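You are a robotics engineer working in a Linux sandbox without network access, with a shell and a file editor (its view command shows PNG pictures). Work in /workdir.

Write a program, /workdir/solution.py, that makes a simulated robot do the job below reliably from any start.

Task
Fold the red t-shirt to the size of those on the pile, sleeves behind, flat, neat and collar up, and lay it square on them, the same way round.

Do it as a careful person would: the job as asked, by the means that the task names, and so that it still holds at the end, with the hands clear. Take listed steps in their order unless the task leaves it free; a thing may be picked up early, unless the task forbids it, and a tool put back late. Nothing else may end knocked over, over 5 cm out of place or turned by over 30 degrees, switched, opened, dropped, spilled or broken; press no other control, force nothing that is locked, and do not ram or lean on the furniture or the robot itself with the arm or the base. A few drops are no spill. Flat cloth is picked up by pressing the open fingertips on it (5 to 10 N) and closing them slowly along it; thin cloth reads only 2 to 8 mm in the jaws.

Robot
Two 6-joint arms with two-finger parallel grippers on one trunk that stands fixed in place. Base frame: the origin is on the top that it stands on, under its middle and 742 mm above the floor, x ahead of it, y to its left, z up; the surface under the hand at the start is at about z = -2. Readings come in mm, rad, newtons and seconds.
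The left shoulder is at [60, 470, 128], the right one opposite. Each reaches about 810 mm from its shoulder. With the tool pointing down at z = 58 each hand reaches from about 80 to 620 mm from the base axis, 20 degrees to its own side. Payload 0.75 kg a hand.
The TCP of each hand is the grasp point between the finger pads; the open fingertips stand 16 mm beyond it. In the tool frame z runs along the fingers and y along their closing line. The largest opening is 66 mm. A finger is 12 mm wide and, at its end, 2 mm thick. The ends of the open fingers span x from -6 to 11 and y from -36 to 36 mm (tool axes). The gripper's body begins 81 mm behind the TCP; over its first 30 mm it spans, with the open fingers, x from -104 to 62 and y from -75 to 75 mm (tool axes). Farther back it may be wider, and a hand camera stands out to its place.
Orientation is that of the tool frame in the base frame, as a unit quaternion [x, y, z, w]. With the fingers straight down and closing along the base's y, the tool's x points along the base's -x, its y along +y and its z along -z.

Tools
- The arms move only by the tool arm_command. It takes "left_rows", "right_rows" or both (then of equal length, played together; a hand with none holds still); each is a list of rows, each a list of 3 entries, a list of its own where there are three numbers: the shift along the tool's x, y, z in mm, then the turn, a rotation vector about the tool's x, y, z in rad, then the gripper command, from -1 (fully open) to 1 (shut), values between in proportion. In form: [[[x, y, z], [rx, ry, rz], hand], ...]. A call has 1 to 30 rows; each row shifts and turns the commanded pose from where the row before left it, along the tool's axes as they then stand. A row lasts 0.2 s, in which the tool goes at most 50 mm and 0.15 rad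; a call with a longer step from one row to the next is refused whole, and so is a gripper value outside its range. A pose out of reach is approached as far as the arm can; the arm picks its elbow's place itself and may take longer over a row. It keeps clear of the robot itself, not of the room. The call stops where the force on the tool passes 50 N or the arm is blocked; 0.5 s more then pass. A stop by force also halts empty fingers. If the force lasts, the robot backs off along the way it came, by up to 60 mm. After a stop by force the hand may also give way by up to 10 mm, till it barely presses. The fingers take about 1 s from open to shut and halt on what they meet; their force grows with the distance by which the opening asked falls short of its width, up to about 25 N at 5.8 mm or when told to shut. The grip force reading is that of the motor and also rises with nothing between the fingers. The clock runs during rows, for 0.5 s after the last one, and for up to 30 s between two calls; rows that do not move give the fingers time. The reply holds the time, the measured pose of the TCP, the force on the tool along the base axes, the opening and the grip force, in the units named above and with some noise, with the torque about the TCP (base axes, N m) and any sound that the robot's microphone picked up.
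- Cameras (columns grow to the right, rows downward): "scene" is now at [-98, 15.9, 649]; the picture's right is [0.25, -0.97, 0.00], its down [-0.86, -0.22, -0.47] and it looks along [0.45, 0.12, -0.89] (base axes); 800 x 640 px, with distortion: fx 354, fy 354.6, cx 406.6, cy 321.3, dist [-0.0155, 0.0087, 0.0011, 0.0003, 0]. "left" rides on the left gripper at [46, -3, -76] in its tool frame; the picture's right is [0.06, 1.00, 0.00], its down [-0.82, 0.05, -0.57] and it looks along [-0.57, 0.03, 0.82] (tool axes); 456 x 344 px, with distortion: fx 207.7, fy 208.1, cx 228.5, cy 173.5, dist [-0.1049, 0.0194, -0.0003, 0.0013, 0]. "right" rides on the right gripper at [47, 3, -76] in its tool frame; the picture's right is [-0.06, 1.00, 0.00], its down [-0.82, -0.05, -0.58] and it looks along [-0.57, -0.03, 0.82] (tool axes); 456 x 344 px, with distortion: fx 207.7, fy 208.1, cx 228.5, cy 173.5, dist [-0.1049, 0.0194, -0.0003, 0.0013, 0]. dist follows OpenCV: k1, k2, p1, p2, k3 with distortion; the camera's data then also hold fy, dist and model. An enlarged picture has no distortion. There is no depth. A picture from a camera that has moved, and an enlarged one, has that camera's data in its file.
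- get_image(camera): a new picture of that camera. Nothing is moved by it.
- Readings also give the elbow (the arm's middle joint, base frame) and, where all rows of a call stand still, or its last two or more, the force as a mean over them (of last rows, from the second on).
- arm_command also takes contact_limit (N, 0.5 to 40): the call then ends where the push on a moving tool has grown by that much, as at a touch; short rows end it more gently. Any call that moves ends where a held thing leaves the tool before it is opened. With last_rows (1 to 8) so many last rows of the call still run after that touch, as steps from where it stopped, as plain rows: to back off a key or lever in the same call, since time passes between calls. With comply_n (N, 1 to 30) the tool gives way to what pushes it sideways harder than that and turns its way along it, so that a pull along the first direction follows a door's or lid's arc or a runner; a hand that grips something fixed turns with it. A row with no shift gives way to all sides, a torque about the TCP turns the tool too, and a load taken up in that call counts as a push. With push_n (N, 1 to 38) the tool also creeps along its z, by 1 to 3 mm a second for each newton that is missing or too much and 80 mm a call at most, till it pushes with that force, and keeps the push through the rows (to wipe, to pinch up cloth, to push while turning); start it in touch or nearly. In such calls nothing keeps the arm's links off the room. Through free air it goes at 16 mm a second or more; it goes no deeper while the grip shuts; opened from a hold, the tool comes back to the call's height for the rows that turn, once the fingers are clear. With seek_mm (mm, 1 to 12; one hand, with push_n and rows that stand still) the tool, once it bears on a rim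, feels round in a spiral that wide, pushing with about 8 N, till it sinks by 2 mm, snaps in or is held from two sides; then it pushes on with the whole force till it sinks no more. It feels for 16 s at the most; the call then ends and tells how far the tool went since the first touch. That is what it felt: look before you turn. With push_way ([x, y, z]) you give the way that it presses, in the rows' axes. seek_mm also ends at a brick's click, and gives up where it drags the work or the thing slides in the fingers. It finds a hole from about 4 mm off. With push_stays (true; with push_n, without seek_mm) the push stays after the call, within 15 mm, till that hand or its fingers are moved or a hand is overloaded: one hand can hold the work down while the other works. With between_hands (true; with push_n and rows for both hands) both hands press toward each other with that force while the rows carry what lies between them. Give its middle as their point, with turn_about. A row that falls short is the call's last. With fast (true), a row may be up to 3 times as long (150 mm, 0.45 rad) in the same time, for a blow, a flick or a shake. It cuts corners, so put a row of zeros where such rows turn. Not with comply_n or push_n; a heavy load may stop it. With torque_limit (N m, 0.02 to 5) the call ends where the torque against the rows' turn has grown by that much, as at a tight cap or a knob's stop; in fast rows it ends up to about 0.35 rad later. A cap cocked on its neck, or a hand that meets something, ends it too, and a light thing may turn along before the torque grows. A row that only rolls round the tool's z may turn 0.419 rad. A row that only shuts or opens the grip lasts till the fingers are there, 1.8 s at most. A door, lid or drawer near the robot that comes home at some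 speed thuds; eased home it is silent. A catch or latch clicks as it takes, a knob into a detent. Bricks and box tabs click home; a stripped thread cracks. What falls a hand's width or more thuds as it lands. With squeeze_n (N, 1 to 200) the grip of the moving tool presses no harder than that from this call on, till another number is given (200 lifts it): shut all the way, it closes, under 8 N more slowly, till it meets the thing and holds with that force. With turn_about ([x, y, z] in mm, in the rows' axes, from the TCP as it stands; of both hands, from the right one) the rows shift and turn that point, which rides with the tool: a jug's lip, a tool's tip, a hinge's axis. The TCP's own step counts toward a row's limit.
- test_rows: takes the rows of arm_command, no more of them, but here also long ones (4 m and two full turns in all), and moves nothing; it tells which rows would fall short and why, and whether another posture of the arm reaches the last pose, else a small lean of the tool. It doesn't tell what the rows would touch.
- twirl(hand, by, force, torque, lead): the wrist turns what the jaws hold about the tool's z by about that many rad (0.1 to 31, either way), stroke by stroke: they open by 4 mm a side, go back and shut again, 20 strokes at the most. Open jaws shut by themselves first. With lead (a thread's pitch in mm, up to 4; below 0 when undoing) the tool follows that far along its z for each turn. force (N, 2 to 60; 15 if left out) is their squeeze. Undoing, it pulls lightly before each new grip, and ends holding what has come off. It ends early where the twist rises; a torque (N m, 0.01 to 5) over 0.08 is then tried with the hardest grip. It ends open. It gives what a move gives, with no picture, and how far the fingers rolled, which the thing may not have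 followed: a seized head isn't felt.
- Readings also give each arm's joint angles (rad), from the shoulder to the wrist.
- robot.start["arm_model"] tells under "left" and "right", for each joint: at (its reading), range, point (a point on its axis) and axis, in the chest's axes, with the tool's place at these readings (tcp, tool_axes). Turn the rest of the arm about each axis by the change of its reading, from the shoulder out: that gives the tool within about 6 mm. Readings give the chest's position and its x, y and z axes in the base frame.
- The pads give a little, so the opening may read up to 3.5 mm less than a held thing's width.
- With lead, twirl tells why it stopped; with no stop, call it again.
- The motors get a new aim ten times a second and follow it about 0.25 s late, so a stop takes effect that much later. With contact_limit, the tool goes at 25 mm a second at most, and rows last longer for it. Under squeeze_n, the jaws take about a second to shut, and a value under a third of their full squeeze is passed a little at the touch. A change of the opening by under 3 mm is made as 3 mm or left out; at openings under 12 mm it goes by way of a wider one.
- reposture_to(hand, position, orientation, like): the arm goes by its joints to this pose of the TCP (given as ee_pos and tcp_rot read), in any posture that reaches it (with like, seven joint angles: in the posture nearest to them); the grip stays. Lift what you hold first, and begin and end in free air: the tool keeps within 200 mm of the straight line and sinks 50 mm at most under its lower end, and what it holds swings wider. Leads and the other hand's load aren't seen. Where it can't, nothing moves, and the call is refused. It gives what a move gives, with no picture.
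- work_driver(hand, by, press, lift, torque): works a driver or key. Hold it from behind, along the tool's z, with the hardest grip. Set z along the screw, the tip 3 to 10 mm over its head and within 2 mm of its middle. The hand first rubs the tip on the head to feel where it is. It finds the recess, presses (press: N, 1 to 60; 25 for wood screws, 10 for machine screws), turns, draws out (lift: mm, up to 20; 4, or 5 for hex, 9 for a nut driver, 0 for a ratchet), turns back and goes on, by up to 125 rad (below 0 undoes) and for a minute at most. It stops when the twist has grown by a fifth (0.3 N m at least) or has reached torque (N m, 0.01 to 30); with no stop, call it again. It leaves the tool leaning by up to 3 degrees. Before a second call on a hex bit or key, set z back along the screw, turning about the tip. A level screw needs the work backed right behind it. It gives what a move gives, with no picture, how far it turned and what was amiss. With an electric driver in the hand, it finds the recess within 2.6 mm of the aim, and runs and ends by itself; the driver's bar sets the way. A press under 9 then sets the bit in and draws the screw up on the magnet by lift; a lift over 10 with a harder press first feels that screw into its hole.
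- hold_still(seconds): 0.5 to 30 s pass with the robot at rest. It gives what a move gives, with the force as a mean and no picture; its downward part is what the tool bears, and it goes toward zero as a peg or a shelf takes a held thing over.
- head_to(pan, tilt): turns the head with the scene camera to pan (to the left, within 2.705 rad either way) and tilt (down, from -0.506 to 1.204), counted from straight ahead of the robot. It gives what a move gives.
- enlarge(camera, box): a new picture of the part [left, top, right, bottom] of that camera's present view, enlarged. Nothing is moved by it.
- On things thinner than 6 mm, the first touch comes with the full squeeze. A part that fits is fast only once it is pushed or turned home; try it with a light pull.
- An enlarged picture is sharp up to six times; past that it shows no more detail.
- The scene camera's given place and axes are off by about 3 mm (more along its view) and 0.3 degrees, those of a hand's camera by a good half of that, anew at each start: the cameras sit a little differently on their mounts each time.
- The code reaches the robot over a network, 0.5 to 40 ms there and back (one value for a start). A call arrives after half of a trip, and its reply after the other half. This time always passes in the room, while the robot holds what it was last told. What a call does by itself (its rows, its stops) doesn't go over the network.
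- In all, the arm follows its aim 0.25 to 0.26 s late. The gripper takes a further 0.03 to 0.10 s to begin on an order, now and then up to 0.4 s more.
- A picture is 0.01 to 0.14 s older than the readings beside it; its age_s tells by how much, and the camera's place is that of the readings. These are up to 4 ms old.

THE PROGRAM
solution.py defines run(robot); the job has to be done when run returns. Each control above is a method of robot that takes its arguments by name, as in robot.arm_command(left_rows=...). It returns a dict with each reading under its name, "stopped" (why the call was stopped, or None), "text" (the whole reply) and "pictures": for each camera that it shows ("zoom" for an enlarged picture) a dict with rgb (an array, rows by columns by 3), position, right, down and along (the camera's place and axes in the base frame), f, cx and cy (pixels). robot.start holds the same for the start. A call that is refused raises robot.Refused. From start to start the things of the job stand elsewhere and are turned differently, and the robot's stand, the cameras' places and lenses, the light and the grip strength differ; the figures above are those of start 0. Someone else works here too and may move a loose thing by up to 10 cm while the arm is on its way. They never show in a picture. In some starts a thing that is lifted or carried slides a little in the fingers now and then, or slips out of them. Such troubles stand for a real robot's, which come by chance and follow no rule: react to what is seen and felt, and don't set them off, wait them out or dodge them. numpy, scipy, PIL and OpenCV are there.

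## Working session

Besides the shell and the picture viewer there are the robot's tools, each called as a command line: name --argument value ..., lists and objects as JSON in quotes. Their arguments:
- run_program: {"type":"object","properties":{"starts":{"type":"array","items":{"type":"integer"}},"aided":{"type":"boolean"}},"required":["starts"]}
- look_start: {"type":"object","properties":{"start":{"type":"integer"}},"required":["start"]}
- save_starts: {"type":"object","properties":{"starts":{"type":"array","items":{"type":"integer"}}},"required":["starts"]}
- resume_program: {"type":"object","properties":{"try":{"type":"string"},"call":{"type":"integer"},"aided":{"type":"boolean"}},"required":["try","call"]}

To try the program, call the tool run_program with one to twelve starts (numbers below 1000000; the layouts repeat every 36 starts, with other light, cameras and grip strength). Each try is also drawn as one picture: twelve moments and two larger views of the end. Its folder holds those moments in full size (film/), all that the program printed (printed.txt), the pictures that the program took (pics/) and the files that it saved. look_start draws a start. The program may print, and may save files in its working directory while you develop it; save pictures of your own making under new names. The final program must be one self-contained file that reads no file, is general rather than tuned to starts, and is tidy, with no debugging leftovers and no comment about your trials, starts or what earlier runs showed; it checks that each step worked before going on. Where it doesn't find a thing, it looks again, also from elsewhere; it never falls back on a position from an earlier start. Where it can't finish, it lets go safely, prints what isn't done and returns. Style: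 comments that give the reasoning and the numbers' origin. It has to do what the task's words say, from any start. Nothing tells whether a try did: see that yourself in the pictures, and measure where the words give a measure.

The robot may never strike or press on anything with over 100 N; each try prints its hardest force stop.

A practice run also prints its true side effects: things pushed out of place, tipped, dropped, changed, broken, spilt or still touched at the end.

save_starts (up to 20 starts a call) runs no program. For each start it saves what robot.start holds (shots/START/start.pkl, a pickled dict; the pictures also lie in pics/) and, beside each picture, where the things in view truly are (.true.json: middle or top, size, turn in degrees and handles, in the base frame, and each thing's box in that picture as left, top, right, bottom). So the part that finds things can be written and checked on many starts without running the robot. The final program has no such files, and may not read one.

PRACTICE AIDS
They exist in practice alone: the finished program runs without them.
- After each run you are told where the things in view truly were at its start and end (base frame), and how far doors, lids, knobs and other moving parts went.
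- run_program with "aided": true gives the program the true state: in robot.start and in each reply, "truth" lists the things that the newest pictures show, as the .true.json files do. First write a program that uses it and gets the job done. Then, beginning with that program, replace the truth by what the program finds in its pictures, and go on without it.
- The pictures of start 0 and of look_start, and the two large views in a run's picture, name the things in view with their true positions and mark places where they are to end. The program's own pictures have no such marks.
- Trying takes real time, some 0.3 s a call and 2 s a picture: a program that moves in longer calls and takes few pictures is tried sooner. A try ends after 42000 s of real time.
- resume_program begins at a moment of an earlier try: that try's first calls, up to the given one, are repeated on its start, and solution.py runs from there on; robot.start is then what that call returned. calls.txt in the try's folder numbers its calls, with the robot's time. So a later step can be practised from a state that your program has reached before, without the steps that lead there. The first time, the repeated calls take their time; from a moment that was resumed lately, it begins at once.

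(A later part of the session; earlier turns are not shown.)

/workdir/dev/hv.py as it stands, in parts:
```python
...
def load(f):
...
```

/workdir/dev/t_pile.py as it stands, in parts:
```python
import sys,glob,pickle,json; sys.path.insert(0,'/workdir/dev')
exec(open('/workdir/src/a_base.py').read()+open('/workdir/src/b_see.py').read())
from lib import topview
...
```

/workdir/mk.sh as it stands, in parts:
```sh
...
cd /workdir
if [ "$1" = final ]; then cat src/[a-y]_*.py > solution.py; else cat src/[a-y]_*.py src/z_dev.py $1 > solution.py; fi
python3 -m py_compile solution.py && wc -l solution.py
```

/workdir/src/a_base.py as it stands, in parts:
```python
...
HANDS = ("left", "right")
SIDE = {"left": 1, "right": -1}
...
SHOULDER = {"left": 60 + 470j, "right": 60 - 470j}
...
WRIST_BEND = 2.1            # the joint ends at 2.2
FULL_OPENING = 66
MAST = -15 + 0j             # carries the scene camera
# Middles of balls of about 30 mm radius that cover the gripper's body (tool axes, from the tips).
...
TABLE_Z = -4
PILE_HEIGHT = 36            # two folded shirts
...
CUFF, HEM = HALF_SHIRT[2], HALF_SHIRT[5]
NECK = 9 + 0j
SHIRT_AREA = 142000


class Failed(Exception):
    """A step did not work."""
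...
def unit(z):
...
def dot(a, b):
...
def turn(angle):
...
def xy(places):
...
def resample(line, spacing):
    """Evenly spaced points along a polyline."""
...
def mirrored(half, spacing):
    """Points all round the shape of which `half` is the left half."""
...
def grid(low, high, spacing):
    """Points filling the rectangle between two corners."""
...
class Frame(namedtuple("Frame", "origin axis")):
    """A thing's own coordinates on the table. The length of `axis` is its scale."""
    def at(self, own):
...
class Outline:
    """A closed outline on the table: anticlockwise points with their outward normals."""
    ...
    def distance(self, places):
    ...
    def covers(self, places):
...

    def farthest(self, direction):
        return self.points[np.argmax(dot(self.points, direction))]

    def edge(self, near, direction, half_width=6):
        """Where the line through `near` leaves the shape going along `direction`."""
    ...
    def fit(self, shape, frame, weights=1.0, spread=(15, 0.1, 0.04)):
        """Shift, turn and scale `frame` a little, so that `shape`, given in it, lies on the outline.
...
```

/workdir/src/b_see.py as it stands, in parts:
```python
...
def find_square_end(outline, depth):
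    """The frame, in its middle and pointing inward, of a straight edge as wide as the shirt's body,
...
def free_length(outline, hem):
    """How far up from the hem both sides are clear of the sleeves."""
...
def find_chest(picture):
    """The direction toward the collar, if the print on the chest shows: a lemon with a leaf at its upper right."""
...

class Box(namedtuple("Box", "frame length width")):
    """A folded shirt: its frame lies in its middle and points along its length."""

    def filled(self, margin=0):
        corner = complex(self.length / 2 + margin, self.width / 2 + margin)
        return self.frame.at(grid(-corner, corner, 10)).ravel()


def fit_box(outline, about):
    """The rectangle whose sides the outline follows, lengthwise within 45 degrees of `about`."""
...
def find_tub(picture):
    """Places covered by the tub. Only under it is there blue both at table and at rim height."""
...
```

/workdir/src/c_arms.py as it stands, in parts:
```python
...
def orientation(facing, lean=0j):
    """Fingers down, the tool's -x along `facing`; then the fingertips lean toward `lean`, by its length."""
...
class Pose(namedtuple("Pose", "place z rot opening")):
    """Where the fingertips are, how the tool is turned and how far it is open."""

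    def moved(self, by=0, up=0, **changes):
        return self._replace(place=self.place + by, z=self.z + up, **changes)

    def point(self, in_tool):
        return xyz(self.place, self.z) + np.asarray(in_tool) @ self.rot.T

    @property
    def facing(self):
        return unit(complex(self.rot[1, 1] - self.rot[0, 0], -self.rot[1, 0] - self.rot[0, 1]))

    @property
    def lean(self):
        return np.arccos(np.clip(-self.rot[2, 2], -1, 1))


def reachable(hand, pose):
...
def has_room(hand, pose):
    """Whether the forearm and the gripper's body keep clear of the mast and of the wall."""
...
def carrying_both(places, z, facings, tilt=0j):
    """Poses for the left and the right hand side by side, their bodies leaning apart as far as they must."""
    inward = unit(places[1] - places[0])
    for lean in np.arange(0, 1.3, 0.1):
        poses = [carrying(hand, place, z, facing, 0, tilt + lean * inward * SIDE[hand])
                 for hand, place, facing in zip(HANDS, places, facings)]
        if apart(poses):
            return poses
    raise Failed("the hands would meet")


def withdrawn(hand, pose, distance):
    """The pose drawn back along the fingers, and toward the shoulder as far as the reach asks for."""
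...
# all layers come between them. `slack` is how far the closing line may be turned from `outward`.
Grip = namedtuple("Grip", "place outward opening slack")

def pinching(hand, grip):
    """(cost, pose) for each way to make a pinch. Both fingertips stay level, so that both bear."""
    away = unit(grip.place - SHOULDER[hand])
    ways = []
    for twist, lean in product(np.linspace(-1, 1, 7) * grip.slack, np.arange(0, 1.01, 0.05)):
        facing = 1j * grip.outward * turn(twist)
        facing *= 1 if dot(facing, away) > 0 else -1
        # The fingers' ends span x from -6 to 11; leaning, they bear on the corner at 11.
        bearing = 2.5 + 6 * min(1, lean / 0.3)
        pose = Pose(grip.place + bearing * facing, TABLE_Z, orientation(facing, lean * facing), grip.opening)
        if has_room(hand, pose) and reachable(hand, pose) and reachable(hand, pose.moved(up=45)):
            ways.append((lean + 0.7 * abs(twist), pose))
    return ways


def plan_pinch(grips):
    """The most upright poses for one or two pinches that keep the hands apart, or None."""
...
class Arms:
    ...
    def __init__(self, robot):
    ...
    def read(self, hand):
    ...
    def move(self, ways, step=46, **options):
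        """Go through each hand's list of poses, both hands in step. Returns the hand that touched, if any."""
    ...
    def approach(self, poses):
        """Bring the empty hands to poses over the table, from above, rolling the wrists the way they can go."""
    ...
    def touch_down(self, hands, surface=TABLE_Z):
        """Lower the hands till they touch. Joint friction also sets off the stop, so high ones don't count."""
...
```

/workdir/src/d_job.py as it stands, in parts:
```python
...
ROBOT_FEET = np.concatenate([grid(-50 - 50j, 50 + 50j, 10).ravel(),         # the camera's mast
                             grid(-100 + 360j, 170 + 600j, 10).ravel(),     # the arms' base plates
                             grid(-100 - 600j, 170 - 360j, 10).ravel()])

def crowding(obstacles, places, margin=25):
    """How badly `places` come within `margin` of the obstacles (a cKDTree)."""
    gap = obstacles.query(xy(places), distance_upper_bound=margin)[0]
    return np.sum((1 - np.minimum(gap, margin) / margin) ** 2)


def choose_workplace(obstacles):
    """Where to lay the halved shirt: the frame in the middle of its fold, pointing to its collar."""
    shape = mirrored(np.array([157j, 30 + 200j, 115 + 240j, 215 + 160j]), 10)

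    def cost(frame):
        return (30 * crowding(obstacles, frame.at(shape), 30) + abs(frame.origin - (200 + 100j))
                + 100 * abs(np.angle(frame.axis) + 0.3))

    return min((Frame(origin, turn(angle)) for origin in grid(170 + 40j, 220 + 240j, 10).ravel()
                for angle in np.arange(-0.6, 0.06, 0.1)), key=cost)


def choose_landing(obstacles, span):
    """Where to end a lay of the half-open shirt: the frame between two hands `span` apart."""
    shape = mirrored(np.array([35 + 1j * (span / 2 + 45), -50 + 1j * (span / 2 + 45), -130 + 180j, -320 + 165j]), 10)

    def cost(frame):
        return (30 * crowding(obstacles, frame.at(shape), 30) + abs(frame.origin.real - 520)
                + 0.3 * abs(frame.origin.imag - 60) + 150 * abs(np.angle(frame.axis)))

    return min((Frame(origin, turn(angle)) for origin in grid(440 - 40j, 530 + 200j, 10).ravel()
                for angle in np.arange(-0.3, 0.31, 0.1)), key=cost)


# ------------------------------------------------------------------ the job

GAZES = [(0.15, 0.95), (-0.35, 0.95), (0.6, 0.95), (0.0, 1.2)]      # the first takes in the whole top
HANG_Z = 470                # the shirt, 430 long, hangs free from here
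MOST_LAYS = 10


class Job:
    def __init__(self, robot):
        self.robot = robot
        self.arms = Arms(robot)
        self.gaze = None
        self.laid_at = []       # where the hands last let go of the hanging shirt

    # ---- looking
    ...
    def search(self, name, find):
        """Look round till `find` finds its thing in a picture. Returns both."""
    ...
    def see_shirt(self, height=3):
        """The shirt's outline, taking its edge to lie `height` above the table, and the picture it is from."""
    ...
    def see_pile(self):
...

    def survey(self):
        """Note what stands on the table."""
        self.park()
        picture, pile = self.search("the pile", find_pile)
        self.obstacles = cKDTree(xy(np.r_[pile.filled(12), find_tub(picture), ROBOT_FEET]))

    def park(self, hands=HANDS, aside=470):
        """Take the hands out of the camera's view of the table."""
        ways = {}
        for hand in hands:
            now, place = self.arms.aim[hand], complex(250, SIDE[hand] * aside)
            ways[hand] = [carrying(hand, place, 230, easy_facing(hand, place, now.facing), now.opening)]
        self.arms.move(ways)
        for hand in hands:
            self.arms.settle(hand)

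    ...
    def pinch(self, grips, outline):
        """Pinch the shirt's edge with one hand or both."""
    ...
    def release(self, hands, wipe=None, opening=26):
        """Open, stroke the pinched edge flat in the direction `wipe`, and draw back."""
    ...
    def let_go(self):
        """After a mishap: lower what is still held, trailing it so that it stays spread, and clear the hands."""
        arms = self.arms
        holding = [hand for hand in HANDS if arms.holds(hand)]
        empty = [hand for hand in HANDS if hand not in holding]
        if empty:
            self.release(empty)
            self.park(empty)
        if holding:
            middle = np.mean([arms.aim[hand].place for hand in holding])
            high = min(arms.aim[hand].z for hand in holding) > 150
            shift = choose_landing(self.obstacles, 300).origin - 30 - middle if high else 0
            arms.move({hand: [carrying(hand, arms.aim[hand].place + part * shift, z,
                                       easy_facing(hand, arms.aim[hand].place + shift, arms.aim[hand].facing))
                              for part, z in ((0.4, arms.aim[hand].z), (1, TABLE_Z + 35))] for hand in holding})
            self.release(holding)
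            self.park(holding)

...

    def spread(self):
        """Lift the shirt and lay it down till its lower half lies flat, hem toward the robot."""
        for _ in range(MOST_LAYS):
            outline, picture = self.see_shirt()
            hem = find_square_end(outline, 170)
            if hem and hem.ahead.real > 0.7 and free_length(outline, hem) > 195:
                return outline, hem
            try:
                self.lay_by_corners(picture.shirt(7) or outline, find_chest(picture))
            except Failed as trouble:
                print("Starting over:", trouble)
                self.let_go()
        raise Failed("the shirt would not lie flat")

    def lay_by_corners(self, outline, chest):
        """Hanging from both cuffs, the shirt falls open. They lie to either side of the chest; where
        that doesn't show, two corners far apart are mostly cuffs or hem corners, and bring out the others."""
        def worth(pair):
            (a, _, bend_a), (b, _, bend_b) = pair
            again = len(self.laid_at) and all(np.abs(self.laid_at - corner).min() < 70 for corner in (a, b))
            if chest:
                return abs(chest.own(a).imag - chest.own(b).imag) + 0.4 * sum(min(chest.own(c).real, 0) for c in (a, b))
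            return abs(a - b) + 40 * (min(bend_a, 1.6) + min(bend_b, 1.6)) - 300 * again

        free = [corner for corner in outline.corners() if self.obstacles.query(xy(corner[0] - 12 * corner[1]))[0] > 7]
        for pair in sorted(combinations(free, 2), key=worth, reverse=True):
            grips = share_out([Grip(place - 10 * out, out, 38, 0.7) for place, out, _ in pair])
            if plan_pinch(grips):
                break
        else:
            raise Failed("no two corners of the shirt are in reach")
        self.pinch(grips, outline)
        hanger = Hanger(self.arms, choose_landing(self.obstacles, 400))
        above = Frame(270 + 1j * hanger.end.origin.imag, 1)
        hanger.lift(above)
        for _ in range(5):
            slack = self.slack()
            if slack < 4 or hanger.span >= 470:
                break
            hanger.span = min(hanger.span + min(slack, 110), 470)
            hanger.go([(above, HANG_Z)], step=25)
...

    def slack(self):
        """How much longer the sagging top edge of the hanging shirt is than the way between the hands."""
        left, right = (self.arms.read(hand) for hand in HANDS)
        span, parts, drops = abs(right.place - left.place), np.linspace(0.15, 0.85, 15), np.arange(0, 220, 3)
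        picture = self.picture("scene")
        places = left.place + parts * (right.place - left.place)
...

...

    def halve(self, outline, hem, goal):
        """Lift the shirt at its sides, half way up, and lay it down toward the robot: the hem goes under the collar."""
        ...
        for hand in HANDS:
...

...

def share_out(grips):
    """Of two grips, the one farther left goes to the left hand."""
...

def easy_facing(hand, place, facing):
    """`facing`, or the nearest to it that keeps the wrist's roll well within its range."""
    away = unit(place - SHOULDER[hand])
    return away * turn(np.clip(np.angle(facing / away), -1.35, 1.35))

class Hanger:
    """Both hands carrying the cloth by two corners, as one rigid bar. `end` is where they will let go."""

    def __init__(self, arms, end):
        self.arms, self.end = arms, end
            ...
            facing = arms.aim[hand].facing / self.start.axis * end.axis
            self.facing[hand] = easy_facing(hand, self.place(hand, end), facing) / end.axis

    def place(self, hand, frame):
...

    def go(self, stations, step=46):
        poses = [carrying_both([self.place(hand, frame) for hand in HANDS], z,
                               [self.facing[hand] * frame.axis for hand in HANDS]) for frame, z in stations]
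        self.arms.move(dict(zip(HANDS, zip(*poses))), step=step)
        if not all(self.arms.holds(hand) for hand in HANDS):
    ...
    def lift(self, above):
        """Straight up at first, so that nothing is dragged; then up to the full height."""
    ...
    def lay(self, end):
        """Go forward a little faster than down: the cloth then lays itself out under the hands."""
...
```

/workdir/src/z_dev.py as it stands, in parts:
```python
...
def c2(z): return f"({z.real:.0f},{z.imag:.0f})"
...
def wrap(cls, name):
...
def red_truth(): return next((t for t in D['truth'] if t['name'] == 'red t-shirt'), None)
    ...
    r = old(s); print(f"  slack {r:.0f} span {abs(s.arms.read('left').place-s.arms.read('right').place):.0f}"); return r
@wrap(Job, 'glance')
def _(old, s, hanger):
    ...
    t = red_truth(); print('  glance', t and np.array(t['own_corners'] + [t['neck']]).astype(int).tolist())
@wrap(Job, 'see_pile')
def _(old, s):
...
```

```bash
cd /workdir
python3 - <<'E'
s=open('src/d_job.py').read()
a=s.index("def choose_workplace"); b=s.index("def choose_landing")
s=s[:a]+'''def choose_workplace(obstacles):
    """Where to lay the halved shirt: the frame in the middle of its fold, pointing to its collar.

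    It lies aslant, left of the pile's berth, so that the right hand still reaches its left shoulder.
    """
    shape = mirrored(np.array([-30 + 190j, 115 + 230j, 215 + 160j]), 10)

    def cost(frame):
        return (30 * crowding(obstacles, frame.at(shape), 20) + abs(frame.origin - WORKPLACE.origin)
                + 200 * abs(np.angle(frame.axis / WORKPLACE.axis)))

    return min((Frame(WORKPLACE.origin + shift, WORKPLACE.axis * turn(angle))
                for shift in grid(-30 - 40j, 30 + 0j, 10).ravel() for angle in (-0.1, 0, 0.1)), key=cost)


def choose_bed(obstacles):
    """Where to lay the shirt out flat: the frame in the middle of its hem, pointing to its collar."""
    shape = mirrored(np.array([-20 + 190j, 40 + 190j, 60 + 160j, 250 + 160j, 330 + 215j, 430 + 150j]), 10)

    def cost(frame):
        return (30 * crowding(obstacles, frame.at(shape), 30) + 0.5 * abs(frame.origin.imag - 130)
                + 100 * abs(np.angle(frame.axis) + 0.1))

    return min((Frame(origin, turn(angle)) for origin in grid(140 + 60j, 140 + 180j, 10).ravel()
                for angle in np.arange(-0.4, 0.11, 0.1)), key=cost)


'''+s[b:]
s=s.replace('''def crowding(''','''# The shirt is laid on the pile by both hands. Here both reach all of the pile, each from a good side.
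BERTH = Frame(275 - 240j, turn(-0.5))
WORKPLACE = Frame(225 + 200j, turn(-0.8))


def crowding(''',1)
a=s.index("    def survey"); b=s.index("    def park")
s=s[:a]+'''    def survey(self):
        """Note what stands on the table, or is to stand there."""
        picture, pile = self.search("the pile", find_pile)
        self.obstacles = cKDTree(xy(np.r_[pile.filled(12), find_tub(picture), ROBOT_FEET]))
        self.taken = cKDTree(np.r_[self.obstacles.data, xy(pile._replace(frame=BERTH).filled(12))])

'''+s[b:]
s=s.replace("choose_landing(self.obstacles","choose_landing(self.taken")
a=s.index("    def spread"); b=s.index("    def slack")
s=s[:a]+'''    def spread(self):
        """Lift the shirt and lay it down till it lies flat and face up, hem toward the robot."""
        for _ in range(MOST_LAYS):
            outline, picture = self.see_shirt()
            chest = find_chest(picture)
            if find_flat(outline, chest):
                return
            self.survey()
            try:
                corners = find_hem_corners(outline, chest)
                grips = corners and share_out([Grip(place - 7 * out, out, 32, 0.7) for place, out, _ in corners])
                if grips and plan_pinch(grips):
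                    self.lay_by_hem(grips, outline)
                else:
                    self.lay_by_corners(picture.shirt(7) or outline, chest)
            except Failed as trouble:
                print("Starting over:", trouble)
                self.let_go()
        raise Failed("the shirt would not lie flat")

    def lay_by_corners(self, outline, chest):
        """Hanging from both cuffs, the shirt falls open. They lie to either side of the chest; where
        that doesn't show, two corners far apart are mostly cuffs or hem corners, and bring out the others."""
        def worth(pair):
            (a, _, bend_a), (b, _, bend_b) = pair
            again = len(self.laid_at) and all(np.abs(self.laid_at - corner).min() < 70 for corner in (a, b))
            if chest:
                return abs(chest.own(a).imag - chest.own(b).imag) + 0.4 * sum(min(chest.own(c).real, 0) for c in (a, b))
            return abs(a - b) + 40 * (min(bend_a, 1.6) + min(bend_b, 1.6)) - 300 * again

        free = [corner for corner in outline.corners() if self.obstacles.query(xy(corner[0] + 10 * corner[1]))[0] > 12]
        for pair in sorted(combinations(free, 2), key=worth, reverse=True):
            grips = share_out([Grip(place - 10 * out, out, 38, 0.7) for place, out, _ in pair])
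            if plan_pinch(grips):
                break
        else:
            raise Failed("no two corners of the shirt are in reach")
        self.pinch(grips, outline)
        hanger = self.hang(choose_landing(self.taken, 400), 470)
        hanger.lay(choose_landing(self.taken, hanger.span))
        self.laid_at = np.array([self.arms.aim[hand].place for hand in HANDS])
        self.release(HANDS, opening=36)
        self.park()

    def lay_by_hem(self, grips, outline):
        """Hanging from its hem corners the shirt is a plain sheet, and is laid down as one."""
        self.pinch(grips, outline)
        bed = choose_bed(self.taken)
        hanger = self.hang(bed, 2 * HEM.imag - 10)
        hanger.go([(bed.along(ahead), z) for ahead, z in ((435, HANG_Z), (430, 425), (210, 195), (10, TABLE_Z + 10))])
        self.laid_at = np.array([self.arms.aim[hand].place for hand in HANDS])
        self.release(HANDS, wipe={hand: bed.ahead * (-8 + 8j * SIDE[hand]) for hand in HANDS}, opening=32)
        self.park()

    def hang(self, end, widest):
        """Lift the pinched shirt clear of the table and draw its top edge straight."""
        hanger = Hanger(self.arms, end, EASY_ROLL)
        above = Frame(270 + 1j * end.origin.imag, 1)
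        hanger.lift(above)
        for _ in range(5):
            slack = self.slack()
            if slack < 4 or hanger.span >= widest:
                break
            hanger.span = min(hanger.span + min(slack, 110), widest)
            hanger.go([(above, HANG_Z)], step=25)
        return hanger

'''+s[b:]
a=s.index("    def halve"); b=s.index("def share_out")
s=s[:a]+'''    def halve(self):
        """Lift the shirt at its sides, half way up, and lay it down toward the robot: the hem goes under the collar."""
        outline, picture = self.see_shirt()
        waist = find_flat(outline, find_chest(picture))
        if waist is None:
            raise Failed("the shirt no longer lies flat")
        grips = {}
        for hand in HANDS:
            across = 1j * SIDE[hand] * waist.ahead
            grips[hand] = Grip(outline.edge(waist.origin + HEM.imag * across, across) - 5 * across, across, 30, 0.2,
                               waist.ahead)
        self.pinch(grips, outline)
        goal = choose_workplace(self.taken)
        hanger = Hanger(self.arms, goal, FULL_ROLL)
        hanger.go([(hanger.start, 150)], step=35)
        hanger.span = max(hanger.span, 2 * HEM.imag - 36)
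        hanger.go([(hanger.start, 280), (goal.along(320), 280)], step=35)
        # Going more forward than down drags the lower half straight under the upper one.
        hanger.go([(goal.along(ahead), TABLE_Z + z) for ahead, z in ((310, 205), (200, 110), (100, 45), (0, 10))], step=35)
        self.release(HANDS, wipe={hand: 10j * SIDE[hand] * goal.ahead for hand in HANDS}, opening=30)
        self.park()
        return goal

    def stack(self, laid):
        """Lift the halved shirt by the line of its left side fold and lay it on the pile with both sides under it."""
        outline, picture = self.see_shirt(6)
        half = find_halved(outline, find_chest(picture), laid)
        ahead = half.frame.ahead
        shoulder = outline.edge(half.frame.at(half.length - 20 + 1j * CREASE), ahead)
        fold = outline.edge(half.frame.at(1j * CREASE), -ahead)
        grips = {"left": Grip(fold + 3 * ahead, -ahead, 38, 0.2, -1j * ahead),
                 "right": Grip(shoulder - 14 * ahead, ahead, 50, 0.2, 1j * ahead)}
        pile = self.see_pile()
        self.pinch(grips, outline)
        middle = half.frame.own((grips["left"].place + grips["right"].place) / 2).real - half.length / 2

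        def station(across, z, tilt):
            return Frame(pile.frame.at(middle + 1j * across), 1j * pile.frame.axis), TABLE_Z + PILE_HEIGHT + z, -tilt

        hanger = Hanger(self.arms, station(*ZIGZAG[-1])[0], FULL_ROLL)
        hanger.span += 3
        hanger.go([(hanger.start.along(-20), 110), (hanger.start.along(-80), 260), (hanger.start.along(-100), 385)], step=35)
        hanger.go([station(*ZIGZAG[0])], step=35)
        self.glance(pile)
        for point in ZIGZAG[1:]:
            hanger.go([station(*point)], step=28)
            self.glance(pile)
        self.release(HANDS, wipe={hand: -10 * SIDE[hand] * pile.frame.ahead for hand in HANDS}, opening=34)
        self.park(aside=560)
        return self.see_top(pile)

    def glance(self, pile):
        pass

    # ---- sliding the pile

    def see_top(self, below):
        return fit_box(self.see_shirt(PILE_HEIGHT + 16)[0], below.frame.axis)

    def fetch_pile(self):
        """Slide the pile to its berth. Tells whether it is there."""
        for _ in range(6):
            pile = self.see_pile()
            if in_berth(pile.frame):
                return True
            shirt = self.see_shirt()[0]
            poses = plan_slide(pile, BERTH, cKDTree(xy(np.r_[shirt.filled(), ROBOT_FEET])))
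            if poses is None:
                break
            self.home = self.home or pile.frame
            self.shove(poses)
        return False

    def shove(self, poses):
        """Push with the right hand's open fingertips, just clear of the table, along `poses`."""
        arms = self.arms
        arms.approach({"right": poses[0].moved(up=30)})
        try:
            arms.touch_down(["right"])
        except Failed:
            pass        # over the table's edge; its height is known well enough without
        z = max(arms.read("right").z, TABLE_Z + 2) + 6
        way = [pose._replace(z=z) for pose in poses]
        arms.move({"right": [arms.aim["right"]._replace(z=z)] + way[1:]}, step=20)
        arms.move({"right": [withdrawn("right", way[-1], 150)]})
        self.park(["right"], 600)


def in_berth(frame):
    off = BERTH.own(frame.origin)
    return abs(off.real) < 30 and -12 < off.imag < 25 and abs(np.angle(frame.axis / BERTH.axis)) < 0.2


def plan_push(box, goal, obstacles):
    """(cost, poses of the right hand) for one push that takes a box to `goal`, or None.

    The box follows the two fingertips along an arc if the line of its friction on the table
    passes between them. The hand leans, so that only the tips touch, at the foot of the pile.
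    """
    angle = np.angle(goal.axis / box.frame.axis)
    way = box.frame.own(goal.origin) * turn(-angle / 2) / np.sinc(angle / 2 / np.pi) + 1e-6
    inward = max((1, -1, 1j, -1j), key=lambda side: dot(side, way))
    depth, breadth = np.abs(xy(complex(box.length, box.width) / 2 / inward))
    slant = np.angle(way / inward)
    offset = -FRICTION_RADIUS ** 2 * angle / abs(way) / np.cos(slant) - depth * np.tan(slant)
    if abs(slant) > 0.5 or abs(offset) > breadth - 45:
        return None
    parts = np.linspace(0, 1, 7)
    frames = [Frame(box.frame.at(part * way * np.sinc(part * angle / 2 / np.pi) * turn(part * angle / 2)),
                    box.frame.axis * turn(part * angle)) for part in parts]
    # The tips come down 30 mm from the pile, which gives by about 12 mm before it slides.
    stations = [(frames[0], 30)] + [(frame, -12) for frame in frames] + [(frames[-1], 20)]
    tips = np.array([frame.at(inward * complex(-depth - gap, offset)) for frame, gap in stations])
    ways = np.array([frame.axis * inward for frame, _ in stations])
    swept = np.concatenate([box._replace(frame=frame).filled() for frame in frames[2::2]])
    swept = swept[np.abs(xy(box.frame.own(swept) / complex(1, 0))).__truediv__((box.length, box.width)).max(axis=1) > 0.55]
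    if crowding(obstacles, np.r_[swept, tips + 36j * ways, tips - 36j * ways], 8):
        return None
    rolls = np.abs(np.angle(ways / (tips - 120 * ways - SHOULDER["right"])))
    facing = 1 if rolls.max() < FULL_ROLL else -1
    for lean in (0.55, 0.4, 0.25):
        poses = [Pose(tip, TABLE_Z, orientation(facing * way, lean * way), FULL_OPENING) for tip, way in zip(tips, ways)]
        if all(reachable("right", pose) and has_room("right", pose) for pose in poses):
            return np.abs(np.diff(tips)).sum() + 400 * slant ** 2 + 0.03 * offset ** 2 + 500 * (0.55 - lean), poses
    return None


def plan_slide(box, goal, obstacles):
    """The poses for the first of the one or two pushes that take a box to `goal`, or None."""
    direct = plan_push(box, goal, obstacles)
    if direct:
        return direct[1]
    plans, middle = [], (box.frame.origin + goal.origin) / 2
    for shift, part in product(grid(-140 - 140j, 140 + 140j, 20).ravel(), np.linspace(0, 1, 5)):
        stop = Frame(middle + shift, box.frame.axis * (goal.axis / box.frame.axis) ** part)
        first = plan_push(box, stop, obstacles)
        second = first and plan_push(box._replace(frame=stop), goal, obstacles)
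        if second:
            plans.append((first[0] + second[0], first[1]))
    return min(plans, key=lambda plan: plan[0])[1] if plans else None


'''+s[b:]
s=s.replace('''def easy_facing(hand, place, facing):
    """`facing`, or the nearest to it that keeps the wrist's roll well within its range."""
    away = unit(place - SHOULDER[hand])
    return away * turn(np.clip(np.angle(facing / away), -1.35, 1.35))''','''def easy_facing(hand, place, facing, roll=EASY_ROLL):
    """`facing`, or the nearest to it that keeps the wrist's roll within `roll`."""
    away = unit(place - SHOULDER[hand])
    return away * turn(np.clip(np.angle(facing / away), -roll, roll))''')
s=s.replace("def __init__(self, arms, end):","def __init__(self, arms, end, roll):").replace("easy_facing(hand, self.place(hand, end), facing) / end.axis","easy_facing(hand, self.place(hand, end), facing, roll) / end.axis")
s=s.replace('''    def go(self, stations, step=46):
        poses = [carrying_both([self.place(hand, frame) for hand in HANDS], z,
                               [self.facing[hand] * frame.axis for hand in HANDS]) for frame, z in stations]
''','''    def poses(self, frame, z, tilt=0):
        return carrying_both([self.place(hand, frame) for hand in HANDS], z,
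                             [self.facing[hand] * frame.axis for hand in HANDS], tilt * frame.axis)

    def go(self, stations, step=46):
        poses = [self.poses(*station) for station in stations]
''')
s=s.replace('''MOST_LAYS = 10
''','''MOST_LAYS = 10
CREASE = 78
FRICTION_RADIUS = 76        # the mean distance of the pile's underside from its middle
ZIGZAG = [(105, 355, 0), (-105, 145, 0.7), (-40, 55, 0.7), (45, 38, 0.7), (74, 27, 0.7)]
''')
s=s.replace("        self.gaze = None\n","        self.gaze = None\n        self.home = None        # where the pile stood before it was slid\n")
open('src/d_job.py','w').write(s)

s=open('src/c_arms.py').read()
s=s.replace('''Grip = namedtuple("Grip", "place outward opening slack")''','''# The hand faces to the side of `facing`, or else away from its shoulder.
Grip = namedtuple("Grip", "place outward opening slack facing", defaults=[None])''')
s=s.replace('''    away = unit(grip.place - SHOULDER[hand])
    ways = []''','''    away = grip.facing or grip.place - SHOULDER[hand]
    ways = []''')
open('src/c_arms.py','w').write(s)

s=open('src/a_base.py').read()
s=s.replace('''FULL_OPENING = 66
''','''EASY_ROLL, FULL_ROLL = 1.35, 2.6        # the joint ends at 3.1
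FULL_OPENING = 66
''')
s=s.replace('''    @property
    def ahead(self):''','''    def along(self, distance):
        return Frame(self.at(distance), self.axis)

    @property
    def ahead(self):''')
s=s.replace('''    def farthest(self, direction):
        return self.points[np.argmax(dot(self.points, direction))]
''','''    def filled(self):
        corners = [complex(*corner) for corner in (self.tree.mins, self.tree.maxes)]
        places = grid(*corners, 10).ravel()
        return np.r_[self.points, places[self.covers(places)]]
''')
s=s.replace('''NECK = 9 + 0j
SHIRT_AREA = 142000
''','''CHEST = 165                 # from the collar tips to the middle of the print
''')
open('src/a_base.py','w').write(s)

s=open('src/b_see.py').read()
s=s.replace('''class Box(''','''def find_hem_corners(outline, chest):
    """Both corners of the hem, if it lies open: the ends of a straight edge below the chest or of a square end."""
    hem = find_square_end(outline, 130) or chest and chest.along(CHEST - HEM.real)
    if hem is None:
        return None
    corners = [corner for corner in outline.corners() if corner[2] > 0.9]
    expected = hem.at(1j * HEM.imag * np.array([1, -1]))
    found = [min(corners, key=lambda corner: abs(corner[0] - place)) for place in expected if corners]
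    places = np.array([corner[0] for corner in found])
    if (found and np.abs(places - expected).max() < 90 and 250 < abs(places[0] - places[1]) < 340
            and outline.distance(resample(places, 10)).max() < 30):
        return found
    return None


def find_flat(outline, chest):
    """If the shirt lies flat, face up and collar away from the robot: the frame of the line on which to lift it
    for halving. The print tells where that is, even if the hem or the collar is curled."""
    hem = chest and find_square_end(outline, 190)
    if hem is None or hem.ahead.real < 0.7 or hem.own(outline.points).real.max() < 370:
        return None
    waist = hem.own(chest.origin).real - 40
    if abs(hem.own(chest.origin) - (HEM.real - CHEST)) > 45 or free_length(outline, hem) < waist + 10:
        return None
    return Frame(hem.at(waist), hem.ahead)


Halved = namedtuple("Halved", "frame length")


def find_halved(outline, chest, laid):
    """The halved shirt: the frame in the middle of its fold, and the length from there to the collar tips."""
    corner = 1j * HEM.imag
    fold = outline.fit(resample([corner + 25, corner, -corner, -corner + 25], 6), laid.along(-15), spread=(30, 0.2, 0.03))
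    fold = Frame(fold.origin, fold.ahead)
    own = fold.own(outline.points)
    return Halved(fold, own.real[np.abs(own.imag) < 70].max())


class Box(''')
open('src/b_see.py','w').write(s)

s=open('src/z_dev.py').read()
a=s.index("@wrap(Job, 'glance')"); b=s.index("@wrap(Job, 'see_pile')")
s=s[:a]+'''def own_truth(f):
    t = red_truth(); return t and [c2(f.own(complex(*q[:2]))) + f'{q[2]:.0f}' for q in t['own_corners'] + [t['neck']]]
@wrap(Job, 'glance')
def _(old, s, pile):
    s.picture('scene'); print('  glance', [c2(pile.frame.own(s.arms.read(h).place)) + f'{s.arms.read(h).z:.0f} o{s.arms.read(h).opening}' for h in HANDS], own_truth(pile.frame))
_ff = find_flat
def find_flat(o, chest):
    r = _ff(o, chest); hem = find_square_end(o, 190)
    if hem: print('FLAT', bool(r), f'{abs(hem.axis):.2f} len {hem.own(o.points).real.max():.0f} free {free_length(o, hem):.0f}', chest and c2(hem.own(chest.origin)), own_truth(r or hem))
    return r
_fh = find_halved
def find_halved(o, chest, laid):
    r = _fh(o, chest, laid); print('HALF', c2(laid.own(r.frame.origin)), f'{np.degrees(np.angle(r.frame.axis / laid.axis)):.0f}', np.round(r[1:]), chest and c2(r.frame.own(chest.origin)), own_truth(r.frame)); return r
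'''+s[b:]
open('src/z_dev.py','w').write(s)
E
tail -5 src/d_job.py; grep -n "^def run" src/*.py; cat src/e_* 2>/dev/null | head -30
cat > dev/t_push.py <<'E'
import pickle,glob,numpy as np,sys,time
exec(''.join(open(f).read() for f in sorted(glob.glob('/workdir/src/[a-y]_*.py'))))
L=pickle.load(open('/workdir/dev/lay.pkl','rb'))
def d(p): return 'NONE' if p is None else f'({p[0].place.real:4.0f},{p[0].place.imag:4.0f})->({p[-2].place.real:4.0f},{p[-2].place.imag:4.0f}) f{np.degrees(np.angle(p[0].facing)):4.0f}>{np.degrees(np.angle(p[-1].facing)):4.0f} l{p[0].lean:.2f}'
for n,o,a,l,w,t,h in sorted(L,key=lambda r:np.angle(r[2])):
    b=Box(Frame(o,a),l,w); ob=cKDTree(xy(np.r_[Outline(h,5).filled(),ROBOT_FEET])); feet=cKDTree(xy(ROBOT_FEET)); t0=time.time()
    p=plan_slide(b,BERTH,ob); q=plan_slide(b._replace(frame=BERTH),b.frame,feet)
    print(f'{n:2d} ({o.real:.0f},{o.imag:.0f}) {np.degrees(np.angle(a)):3.0f}', int(in_berth(b.frame)), 1 if plan_push(b,BERTH,ob) else 2, d(p), '' if p else d(plan_slide(b,BERTH,feet)), '| back', 1 if plan_push(b._replace(frame=BERTH),b.frame,feet) else 2, d(q), f'{time.time()-t0:.1f}s')
E
python3 dev/t_push.py
```

```text
def run(robot):
    job = Job(robot)
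    job.survey()
src/d_job.py:491:def run(robot):
src/z_dev.py:93:def run(robot):
 5 (449,-407) -41 0 2 ( 509,-302)->( 454,-390) f  49>  49 l0.25  | back 1 ( 165,-155)->( 392,-328) f -29> -41 l0.55 0.5s
20 (325,-407) -38 0 2 NONE ( 257,-507)->( 338,-390) f  52>  52 l0.55 | back 2 ( 156,-169)->( 298,-253) f -29> -29 l0.55 1.5s
24 (380,-370) -34 0 1 ( 473,-475)->( 341,-316) f -34> -29 l0.40  | back 1 ( 175,-138)->( 325,-283) f -29> -34 l0.55 0.0s
27 (363,-324) -32 0 2 ( 469,-417)->( 372,-330) f -32> -29 l0.55  | back 1 ( 166,-148)->( 296,-248) f -29> -32 l0.55 0.5s
31 (337,-535) -28 0 2 NONE ( 311,-656)->( 360,-391) f  62>  62 l0.55 | back 2 ( 159,-166)->( 327,-274) f -29> -28 l0.55 1.4s
19 (224,-261) -28 0 2 (  91,-218)->( 234,-266) f -28> -29 l0.55  | back 2 ( 347,-143)->( 301,-210) f  61>  62 l0.55 1.1s
 2 (179,-222) -28 0 1 (  42,-188)->( 176,-224) f -28> -29 l0.55  | back 1 ( 412,-275)->( 279,-236) f 151> 152 l0.55 0.0s
26 (310,-332) -27 0 2 ( 256,-436)->( 296,-352) f  63>  61 l0.55  | back 2 ( 350,-148)->( 288,-231) f  61>  61 l0.55 1.0s
34 (205,-271) -25 0 2 (  81,-216)->( 174,-258) f -25> -25 l0.55  | back 2 ( 310,-124)->( 270,-216) f  61>  65 l0.55 0.9s
18 (97,-234) -22 0 1 ( -46,-222)->( 171,-232) f -22> -29 l0.55  | back 2 ( 415,-270)->( 209,-227) f 151> 151 l0.55 0.4s
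11 (198,-254) -20 0 2 (  63,-233)->( 223,-247) f -20> -29 l0.55  | back 2 ( 394,-302)->( 303,-240) f 151> 158 l0.55 1.0s
 1 (169,-260) -19 0 2 (  31,-245)->( 225,-257) f -19> -26 l0.55  | back 2 ( 338,-140)->( 285,-227) f  61>  61 l0.55 0.8s
23 (151,-262) -18 0 2 (  20,-229)->( 185,-258) f -18> -26 l0.55  | back 2 NONE 0.8s
21 (244,-209) -17 0 2 ( 292, -99)->( 278,-156) f  73>  70 l0.55  | back 1 ( 388,-319)->( 330,-252) f 151> 163 l0.55 0.6s
25 (273,-291) -17 0 1 ( 246,-406)->( 245,-311) f  73>  61 l0.40  | back 1 ( 282,-109)->( 240,-201) f  61>  73 l0.55 0.0s
13 (338,-337) -14 0 2 ( 315,-454)->( 324,-342) f  76>  69 l0.55  | back 2 ( 158,-169)->( 256,-259) f -29> -14 l0.55 1.0s
14 (231,-187) -14 0 2 ( 106,-130)->( 224,-146) f -14> -29 l0.55  | back 2 ( 398,-295)->( 326,-225) f 151> 166 l0.55 1.2s
15 (213,-264) -10 0 2 (  75,-252)->( 234,-237) f -10> -29 l0.55  | back 2 ( 401,-297)->( 320,-226) f 151> 165 l0.55 0.9s
17 (337,-430)  -9 0 2 ( 329,-551)->( 325,-352) f  81>  66 l0.55  | back 2 ( 157,-170)->( 278,-260) f -29> -19 l0.55 1.1s
 4 (324,-267)  -7 0 2 ( 193,-213)->( 287,-202) f  -7> -23 l0.55  | back 1 ( 146,-191)->( 228,-274) f -29>  -7 l0.55 0.6s
 3 (235,-243)  -6 0 1 ( 101,-211)->( 201,-179) f  -6> -29 l0.55  | back 2 ( 413,-272)->( 333,-194) f 151> 174 l0.55 0.6s
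28 (376,-344)   1 0 2 ( 357,-462)->( 311,-349) f  91>  61 l0.55  | back 2 ( 154,-179)->( 292,-286) f -29>  -6 l0.55 0.9s
33 (430,-429)   8 0 2 NONE ( 485,-543)->( 356,-319) f  98>  80 l0.55 | back 2 ( 154,-173)->( 338,-297) f -29> -10 l0.55 1.3s
30 (289,-338)  11 0 2 NONE ( 302,-458)->( 259,-265) f 101>  81 l0.55 | back 2 ( 153,-177)->( 231,-242) f -29> -19 l0.55 0.9s
 0 (298,-173)  12 0 2 ( 299, -52)->( 356,-183) f 102>  72 l0.55  | back 1 ( 254,-363)->( 354,-239) f  61> 102 l0.40 0.5s
32 (271,-294)  17 0 2 ( 275,-416)->( 233,-260) f 107>  84 l0.55  | back 2 ( 257,-365)->( 329,-288) f  61>  84 l0.55 0.7s
10 (361,-228)  19 0 2 ( 362,-102)->( 452,-246) f 109>  61 l0.55  | back 2 ( 397,-303)->( 331,-238) f 151> 163 l0.55 0.9s
12 (370,-255)  20 0 2 ( 441,-356)->( 319,-189) f 110> 110 l0.55  | back 1 ( 136,-210)->( 295,-325) f -29>  20 l0.40 0.4s
 8 (308,-373)  21 0 2 ( 317,-498)->( 255,-311) f 111>  74 l0.55  | back 2 ( 155,-178)->( 221,-243) f -29> -16 l0.55 0.6s
29 (163,-231)  23 0 2 (  35,-277)->( 191,-163) f  23> -16 l0.55  | back 2 NONE 0.7s
22 (259,-238)  24 0 2 ( 279,-357)->( 232,-238) f 114> 101 l0.55  | back 2 ( 147,-194)->( 213,-254) f -29> -16 l0.55 0.7s
 9 (382,-198)  25 0 2 ( 371, -73)->( 462,-253) f 115>  61 l0.55  | back 2 ( 148,-188)->( 294,-291) f -29>  -2 l0.55 0.9s
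 6 (185,-230)  26 0 2 (  48,-260)->( 223,-141) f  26> -29 l0.55  | back 2 NONE 0.6s
35 (314,-363)  35 0 2 ( 363,-474)->( 234,-272) f 125>  77 l0.55  | back 2 ( 146,-194)->( 219,-262) f -29> -13 l0.55 0.6s
 7 (300,-287)  41 0 2 ( 346,-404)->( 234,-264) f 131>  96 l0.55  | back 2 ( 255,-365)->( 314,-267) f  61>  79 l0.55 0.7s
16 (274,-215)  42 0 2 ( 333,-321)->( 242,-228) f 132> 114 l0.55  | back 2 ( 325,-132)->( 284,-216) f  61>  61 l0.55 0.8s
```

```bash
cd /workdir && python3 - <<'E'
s=open('src/d_job.py').read()
a=s.index("def in_berth"); b=s.index("def share_out")
s=s[:a]+s[b:]
s=s.replace("FRICTION_RADIUS = 76        # the mean distance of the pile's underside from its middle\n","")
a=s.index("# ------------------------------------------------------------------ the job")
s=s[:a]+'''# ------------------------------------------------------------------ sliding the pile

FRICTION_RADIUS = 76        # the mean distance of the pile's underside from its middle


def near(frame, goal, distance, angle):
    return abs(frame.origin - goal.origin) < distance and abs(np.angle(frame.axis / goal.axis)) < angle


class Push:
    """Pushes that take a box from one frame to another along an arc. The frames may hold arrays.

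    The box stays against both fingertips if the line of its friction on the table passes between them.
    """

    def __init__(self, box, start, goal):
        self.box, self.start = box, start
        self.angle = np.angle(goal.axis / start.axis)
        self.way = start.own(goal.origin) * turn(-self.angle / 2) / np.sinc(self.angle / 2 / np.pi) + 1e-6
        self.inward = turn(np.round(np.angle(self.way) * 2 / np.pi) * np.pi / 2)
        corner = complex(box.length, box.width) / 2 / self.inward
        self.depth, breadth = np.abs(corner.real), np.abs(corner.imag)
        slant = np.angle(self.way / self.inward)
        line = -FRICTION_RADIUS ** 2 * self.angle / dot(self.way, self.inward) - self.depth * np.tan(slant)
        self.offset = np.clip(line, 52 - breadth, breadth - 52)        # both fingers well within the side
        travel = np.abs(self.way + 1j * self.angle * self.inward * (1j * self.offset - self.depth))
        self.cost = np.where((np.abs(slant) < 0.6) & (np.abs(line) < breadth - 35),
                             150 + travel + 400 * slant ** 2 + 0.02 * line ** 2, np.inf)

    def poses(self, obstacles):
        """The right hand's way, or None if something is in it. The hand leans, so that only its tips touch."""
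        parts = np.linspace(0, 1, 7)
        frames = [Frame(self.start.at(part * self.way * np.sinc(angle / 2 / np.pi) * turn(angle / 2)),
                        self.start.axis * turn(angle)) for part, angle in zip(parts, parts * self.angle)]
        # The tips come down 30 mm from the pile, which gives by about 12 mm before it slides.
        stations = [(frames[0], 30)] + [(frame, -12) for frame in frames] + [(frames[-1], 20)]
        tips = np.array([frame.at(self.inward * complex(-self.depth - gap, self.offset)) for frame, gap in stations])
        ways = np.array([frame.axis * self.inward for frame, _ in stations])
        met = [crowding(obstacles, self.box._replace(frame=frame).filled(), 10) for frame in frames[::2]]
        if max(met) > met[0] or crowding(obstacles, np.r_[tips + 36j * ways, tips - 36j * ways], 15):
            return None
        rolls = np.abs(np.angle(ways / (tips - 120 * ways - SHOULDER["right"])))
        facing = 1 if rolls.max() < FULL_ROLL else -1
        for lean in (0.55, 0.45, 0.35):
            poses = [Pose(tip, TABLE_Z, orientation(facing * way, lean * way), FULL_OPENING)
                     for tip, way in zip(tips, ways)]
            if all(reachable("right", pose) and has_room("right", pose) for pose in poses):
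                return poses
        return None


def plan_slide(box, goal, leeway, obstacles):
    """The hand's way for the first of the one or two pushes that take a box to `goal`, or None."""
    shifts, angles = np.array(list(product(np.r_[0, leeway * turn(np.arange(6) * np.pi / 3)], (-0.1, 0, 0.1)))).T
    ends = Frame(goal.origin + shifts, goal.axis * turn(angles.real))
    amiss = 2 * np.abs(shifts) + 200 * np.abs(angles)
    places = (box.frame.origin + goal.origin) / 2 + grid(-160 - 160j, 160 + 160j, 20).ravel()
    axes = box.frame.axis * (goal.axis / box.frame.axis) ** np.linspace(0, 1, 5)
    stops = Frame(*np.array([*zip(*ends), *product(places, axes)]).T)
    onward = Push(box, Frame(stops.origin[:, None], stops.axis[:, None]), ends).cost
    np.fill_diagonal(onward, 0)     # the first stops are the ends themselves
    onward += amiss
    costs = Push(box, box.frame, stops).cost + onward.min(axis=1)
    for i in np.argsort(costs)[:np.isfinite(costs).sum()]:
        k = onward[i].argmin()
        stop, end = Frame(stops.origin[i], stops.axis[i]), Frame(ends.origin[k], ends.axis[k])
        poses = Push(box, box.frame, stop).poses(obstacles)
        if poses and (i == k or Push(box, stop, end).poses(obstacles)):
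            return poses
    return None


'''+s[a:]
a=s.index("    def fetch_pile"); b=s.index("    def shove")
s=s[:a]+'''    def fetch_pile(self):
        """Slide the pile to its berth. Tells whether it is there."""
        for _ in range(6):
            pile = self.see_pile()
            if near(pile.frame, BERTH, 22, 0.18):
                return True
            poses = plan_slide(pile, BERTH, 12, cKDTree(xy(np.r_[self.see_shirt()[0].filled(), ROBOT_FEET])))
            if poses is None:
                break
            self.home = self.home or pile.frame
            self.shove(poses)
        return False

'''+s[b:]
open('src/d_job.py','w').write(s)
E
cat > dev/t_push.py <<'E'
import pickle,glob,numpy as np,sys,time
exec(''.join(open(f).read() for f in sorted(glob.glob('/workdir/src/[a-y]_*.py'))).replace("            return poses\n    return None\n\n\n# ---","            return poses+[1+(i!=k)]\n    return None\n\n\n# ---"))
L=pickle.load(open('/workdir/dev/lay.pkl','rb'))
def d(p): return 'NONE' if p is None else f'{p[-1]} ({p[0].place.real:4.0f},{p[0].place.imag:4.0f})->({p[-3].place.real:4.0f},{p[-3].place.imag:4.0f}) f{np.degrees(np.angle(p[0].facing)):4.0f}>{np.degrees(np.angle(p[-2].facing)):4.0f} l{p[0].lean:.2f}'
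for n,o,a,l,w,t,h in sorted(L,key=lambda r:np.angle(r[2])):
    b=Box(Frame(o,a),l,w); ob=cKDTree(xy(np.r_[Outline(h,5).filled(),ROBOT_FEET])); feet=cKDTree(xy(ROBOT_FEET)); t0=time.time()
    p=plan_slide(b,BERTH,12,ob); q=plan_slide(b._replace(frame=BERTH),b.frame,15,feet)
    print(f'{n:2d} ({o.real:.0f},{o.imag:.0f}) {np.degrees(np.angle(a)):3.0f}', d(p), '' if p else d(plan_slide(b,BERTH,12,feet)), '| back', d(q), f'{time.time()-t0:.1f}s')
E
python3 dev/t_push.py
```

```text
 5 (449,-407) -41 NONE NONE | back 1 ( 165,-155)->( 392,-328) f -29> -41 l0.55 1.7s
20 (325,-407) -38 NONE 2 ( 257,-507)->( 338,-390) f  52>  52 l0.55 | back 2 ( 156,-169)->( 298,-253) f -29> -29 l0.55 0.7s
24 (380,-370) -34 1 ( 478,-468)->( 339,-319) f -34> -29 l0.45  | back 1 ( 170,-147)->( 327,-278) f -29> -34 l0.55 0.0s
27 (363,-324) -32 1 ( 475,-407)->( 349,-308) f 148> 151 l0.55  | back 1 ( 160,-160)->( 296,-247) f -29> -32 l0.55 0.0s
31 (337,-535) -28 NONE 2 ( 304,-652)->( 373,-387) f  62>  62 l0.55 | back 2 ( 159,-166)->( 327,-274) f -29> -28 l0.55 0.6s
19 (224,-261) -28 2 ( 107,-189)->( 189,-238) f -28> -28 l0.55  | back 1 ( 365,-153)->( 301,-223) f  61>  62 l0.55 0.0s
 2 (179,-222) -28 1 (  48,-176)->( 176,-223) f -28> -29 l0.55  | back 1 ( 404,-290)->( 278,-238) f 151> 152 l0.55 0.0s
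26 (310,-332) -27 2 ( 256,-436)->( 296,-352) f  63>  61 l0.55  | back 2 ( 327,-135)->( 283,-217) f  61>  62 l0.55 0.0s
34 (205,-271) -25 2 (  77,-226)->( 190,-268) f -25> -25 l0.55  | back 1 ( 377,-161)->( 299,-224) f  61>  65 l0.55 0.1s
18 (97,-234) -22 1 ( -43,-215)->( 169,-235) f -22> -29 l0.55  | back 1 ( 413,-273)->( 207,-222) f 151> 158 l0.55 0.0s
11 (198,-254) -20 1 (  60,-241)->( 171,-237) f -20> -29 l0.55  | back 2 ( 394,-302)->( 303,-240) f 151> 158 l0.55 0.0s
 1 (169,-260) -19 1 (  30,-249)->( 169,-247) f -19> -23 l0.55  | back 2 ( 400,-293)->( 294,-231) f 151> 158 l0.55 0.0s
23 (151,-262) -18 1 (  12,-254)->( 169,-247) f -18> -23 l0.55  | back 2 ( 331,-137)->( 282,-201) f  61>  67 l0.55 0.0s
21 (244,-209) -17 1 ( 124,-132)->( 215,-151) f -17> -29 l0.55  | back 1 ( 406,-286)->( 334,-229) f 151> 163 l0.55 0.0s
25 (273,-291) -17 1 ( 227,-401)->( 234,-312) f  73>  61 l0.35  | back 1 ( 294,-116)->( 246,-192) f  61>  73 l0.55 0.0s
13 (338,-337) -14 2 ( 315,-454)->( 324,-342) f  76>  69 l0.55  | back 1 ( 173,-142)->( 269,-258) f -29> -20 l0.55 0.0s
14 (231,-187) -14 2 ( 106,-130)->( 224,-146) f -14> -29 l0.55  | back 1 ( 390,-311)->( 312,-229) f 151> 166 l0.55 0.0s
15 (213,-264) -10 1 (  71,-276)->( 178,-247) f -10> -23 l0.55  | back 2 ( 401,-297)->( 320,-226) f 151> 165 l0.55 0.0s
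17 (337,-430)  -9 2 ( 315,-549)->( 326,-362) f  81>  61 l0.55  | back 2 ( 157,-170)->( 278,-260) f -29> -19 l0.55 0.0s
 4 (324,-267)  -7 1 ( 456,-318)->( 336,-326) f  -7> -29 l0.45  | back 1 ( 146,-191)->( 228,-274) f -29>  -7 l0.55 0.0s
 3 (235,-243)  -6 1 ( 100,-221)->( 191,-197) f  -6> -23 l0.55  | back 1 ( 412,-273)->( 327,-214) f 151> 168 l0.55 0.0s
28 (376,-344)   1 2 ( 375,-462)->( 335,-342) f  91>  69 l0.55  | back 1 ( 169,-151)->( 292,-296) f -29>  -5 l0.55 0.0s
33 (430,-429)   8 NONE 2 ( 462,-546)->( 368,-371) f  98>  61 l0.55 | back 2 ( 154,-173)->( 338,-297) f -29> -10 l0.55 0.6s
30 (289,-338)  11 NONE 2 ( 301,-459)->( 258,-285) f 101>  81 l0.55 | back 2 ( 157,-169)->( 241,-219) f -29> -29 l0.55 0.5s
 0 (298,-173)  12 1 ( 326, -46)->( 371,-199) f 102>  61 l0.55  | back 1 ( 251,-362)->( 344,-244) f  61>  96 l0.45 0.0s
32 (271,-294)  17 2 ( 130,-298)->( 254,-224) f  17> -17 l0.55  | back 2 ( 232,-352)->( 270,-262) f  61>  61 l0.35 0.1s
10 (361,-228)  19 2 ( 374, -97)->( 444,-253) f 109>  61 l0.55  | back 2 ( 147,-188)->( 262,-282) f -29>  -5 l0.55 0.1s
12 (370,-255)  20 2 ( 428,-361)->( 316,-226) f 110>  86 l0.55  | back 1 ( 137,-207)->( 293,-322) f -29>  20 l0.45 0.1s
 8 (308,-373)  21 1 ( 340,-489)->( 234,-292) f 111>  61 l0.35  | back 2 ( 155,-178)->( 221,-243) f -29> -16 l0.55 0.0s
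29 (163,-231)  23 1 (  24,-250)->( 210,-162) f  23> -29 l0.55  | back 1 ( 412,-273)->( 242,-168) f -29>  17 l0.55 0.0s
22 (259,-238)  24 2 ( 128,-272)->( 232,-215) f  24>  11 l0.55  | back 2 ( 144,-200)->( 231,-261) f -29> -16 l0.55 0.0s
 9 (382,-198)  25 2 ( 371, -73)->( 462,-253) f 115>  61 l0.55  | back 2 ( 251,-361)->( 304,-282) f  61>  75 l0.45 0.1s
 6 (185,-230)  26 1 (  46,-256)->( 216,-152) f  26> -29 l0.55  | back 1 ( 413,-273)->( 260,-162) f -29>  20 l0.55 0.0s
35 (314,-363)  35 1 ( 360,-476)->( 214,-278) f 125>  56 l0.35  | back 2 ( 146,-194)->( 219,-262) f -29> -13 l0.55 0.0s
 7 (300,-287)  41 2 ( 342,-408)->( 206,-270) f 131>  79 l0.45  | back 2 ( 139,-207)->( 277,-335) f -29>  24 l0.35 0.0s
16 (274,-215)  42 2 ( 340,-315)->( 250,-245) f 132> 114 l0.55  | back 2 ( 412,-272)->( 283,-180) f 151>-173 l0.55 0.0s
```

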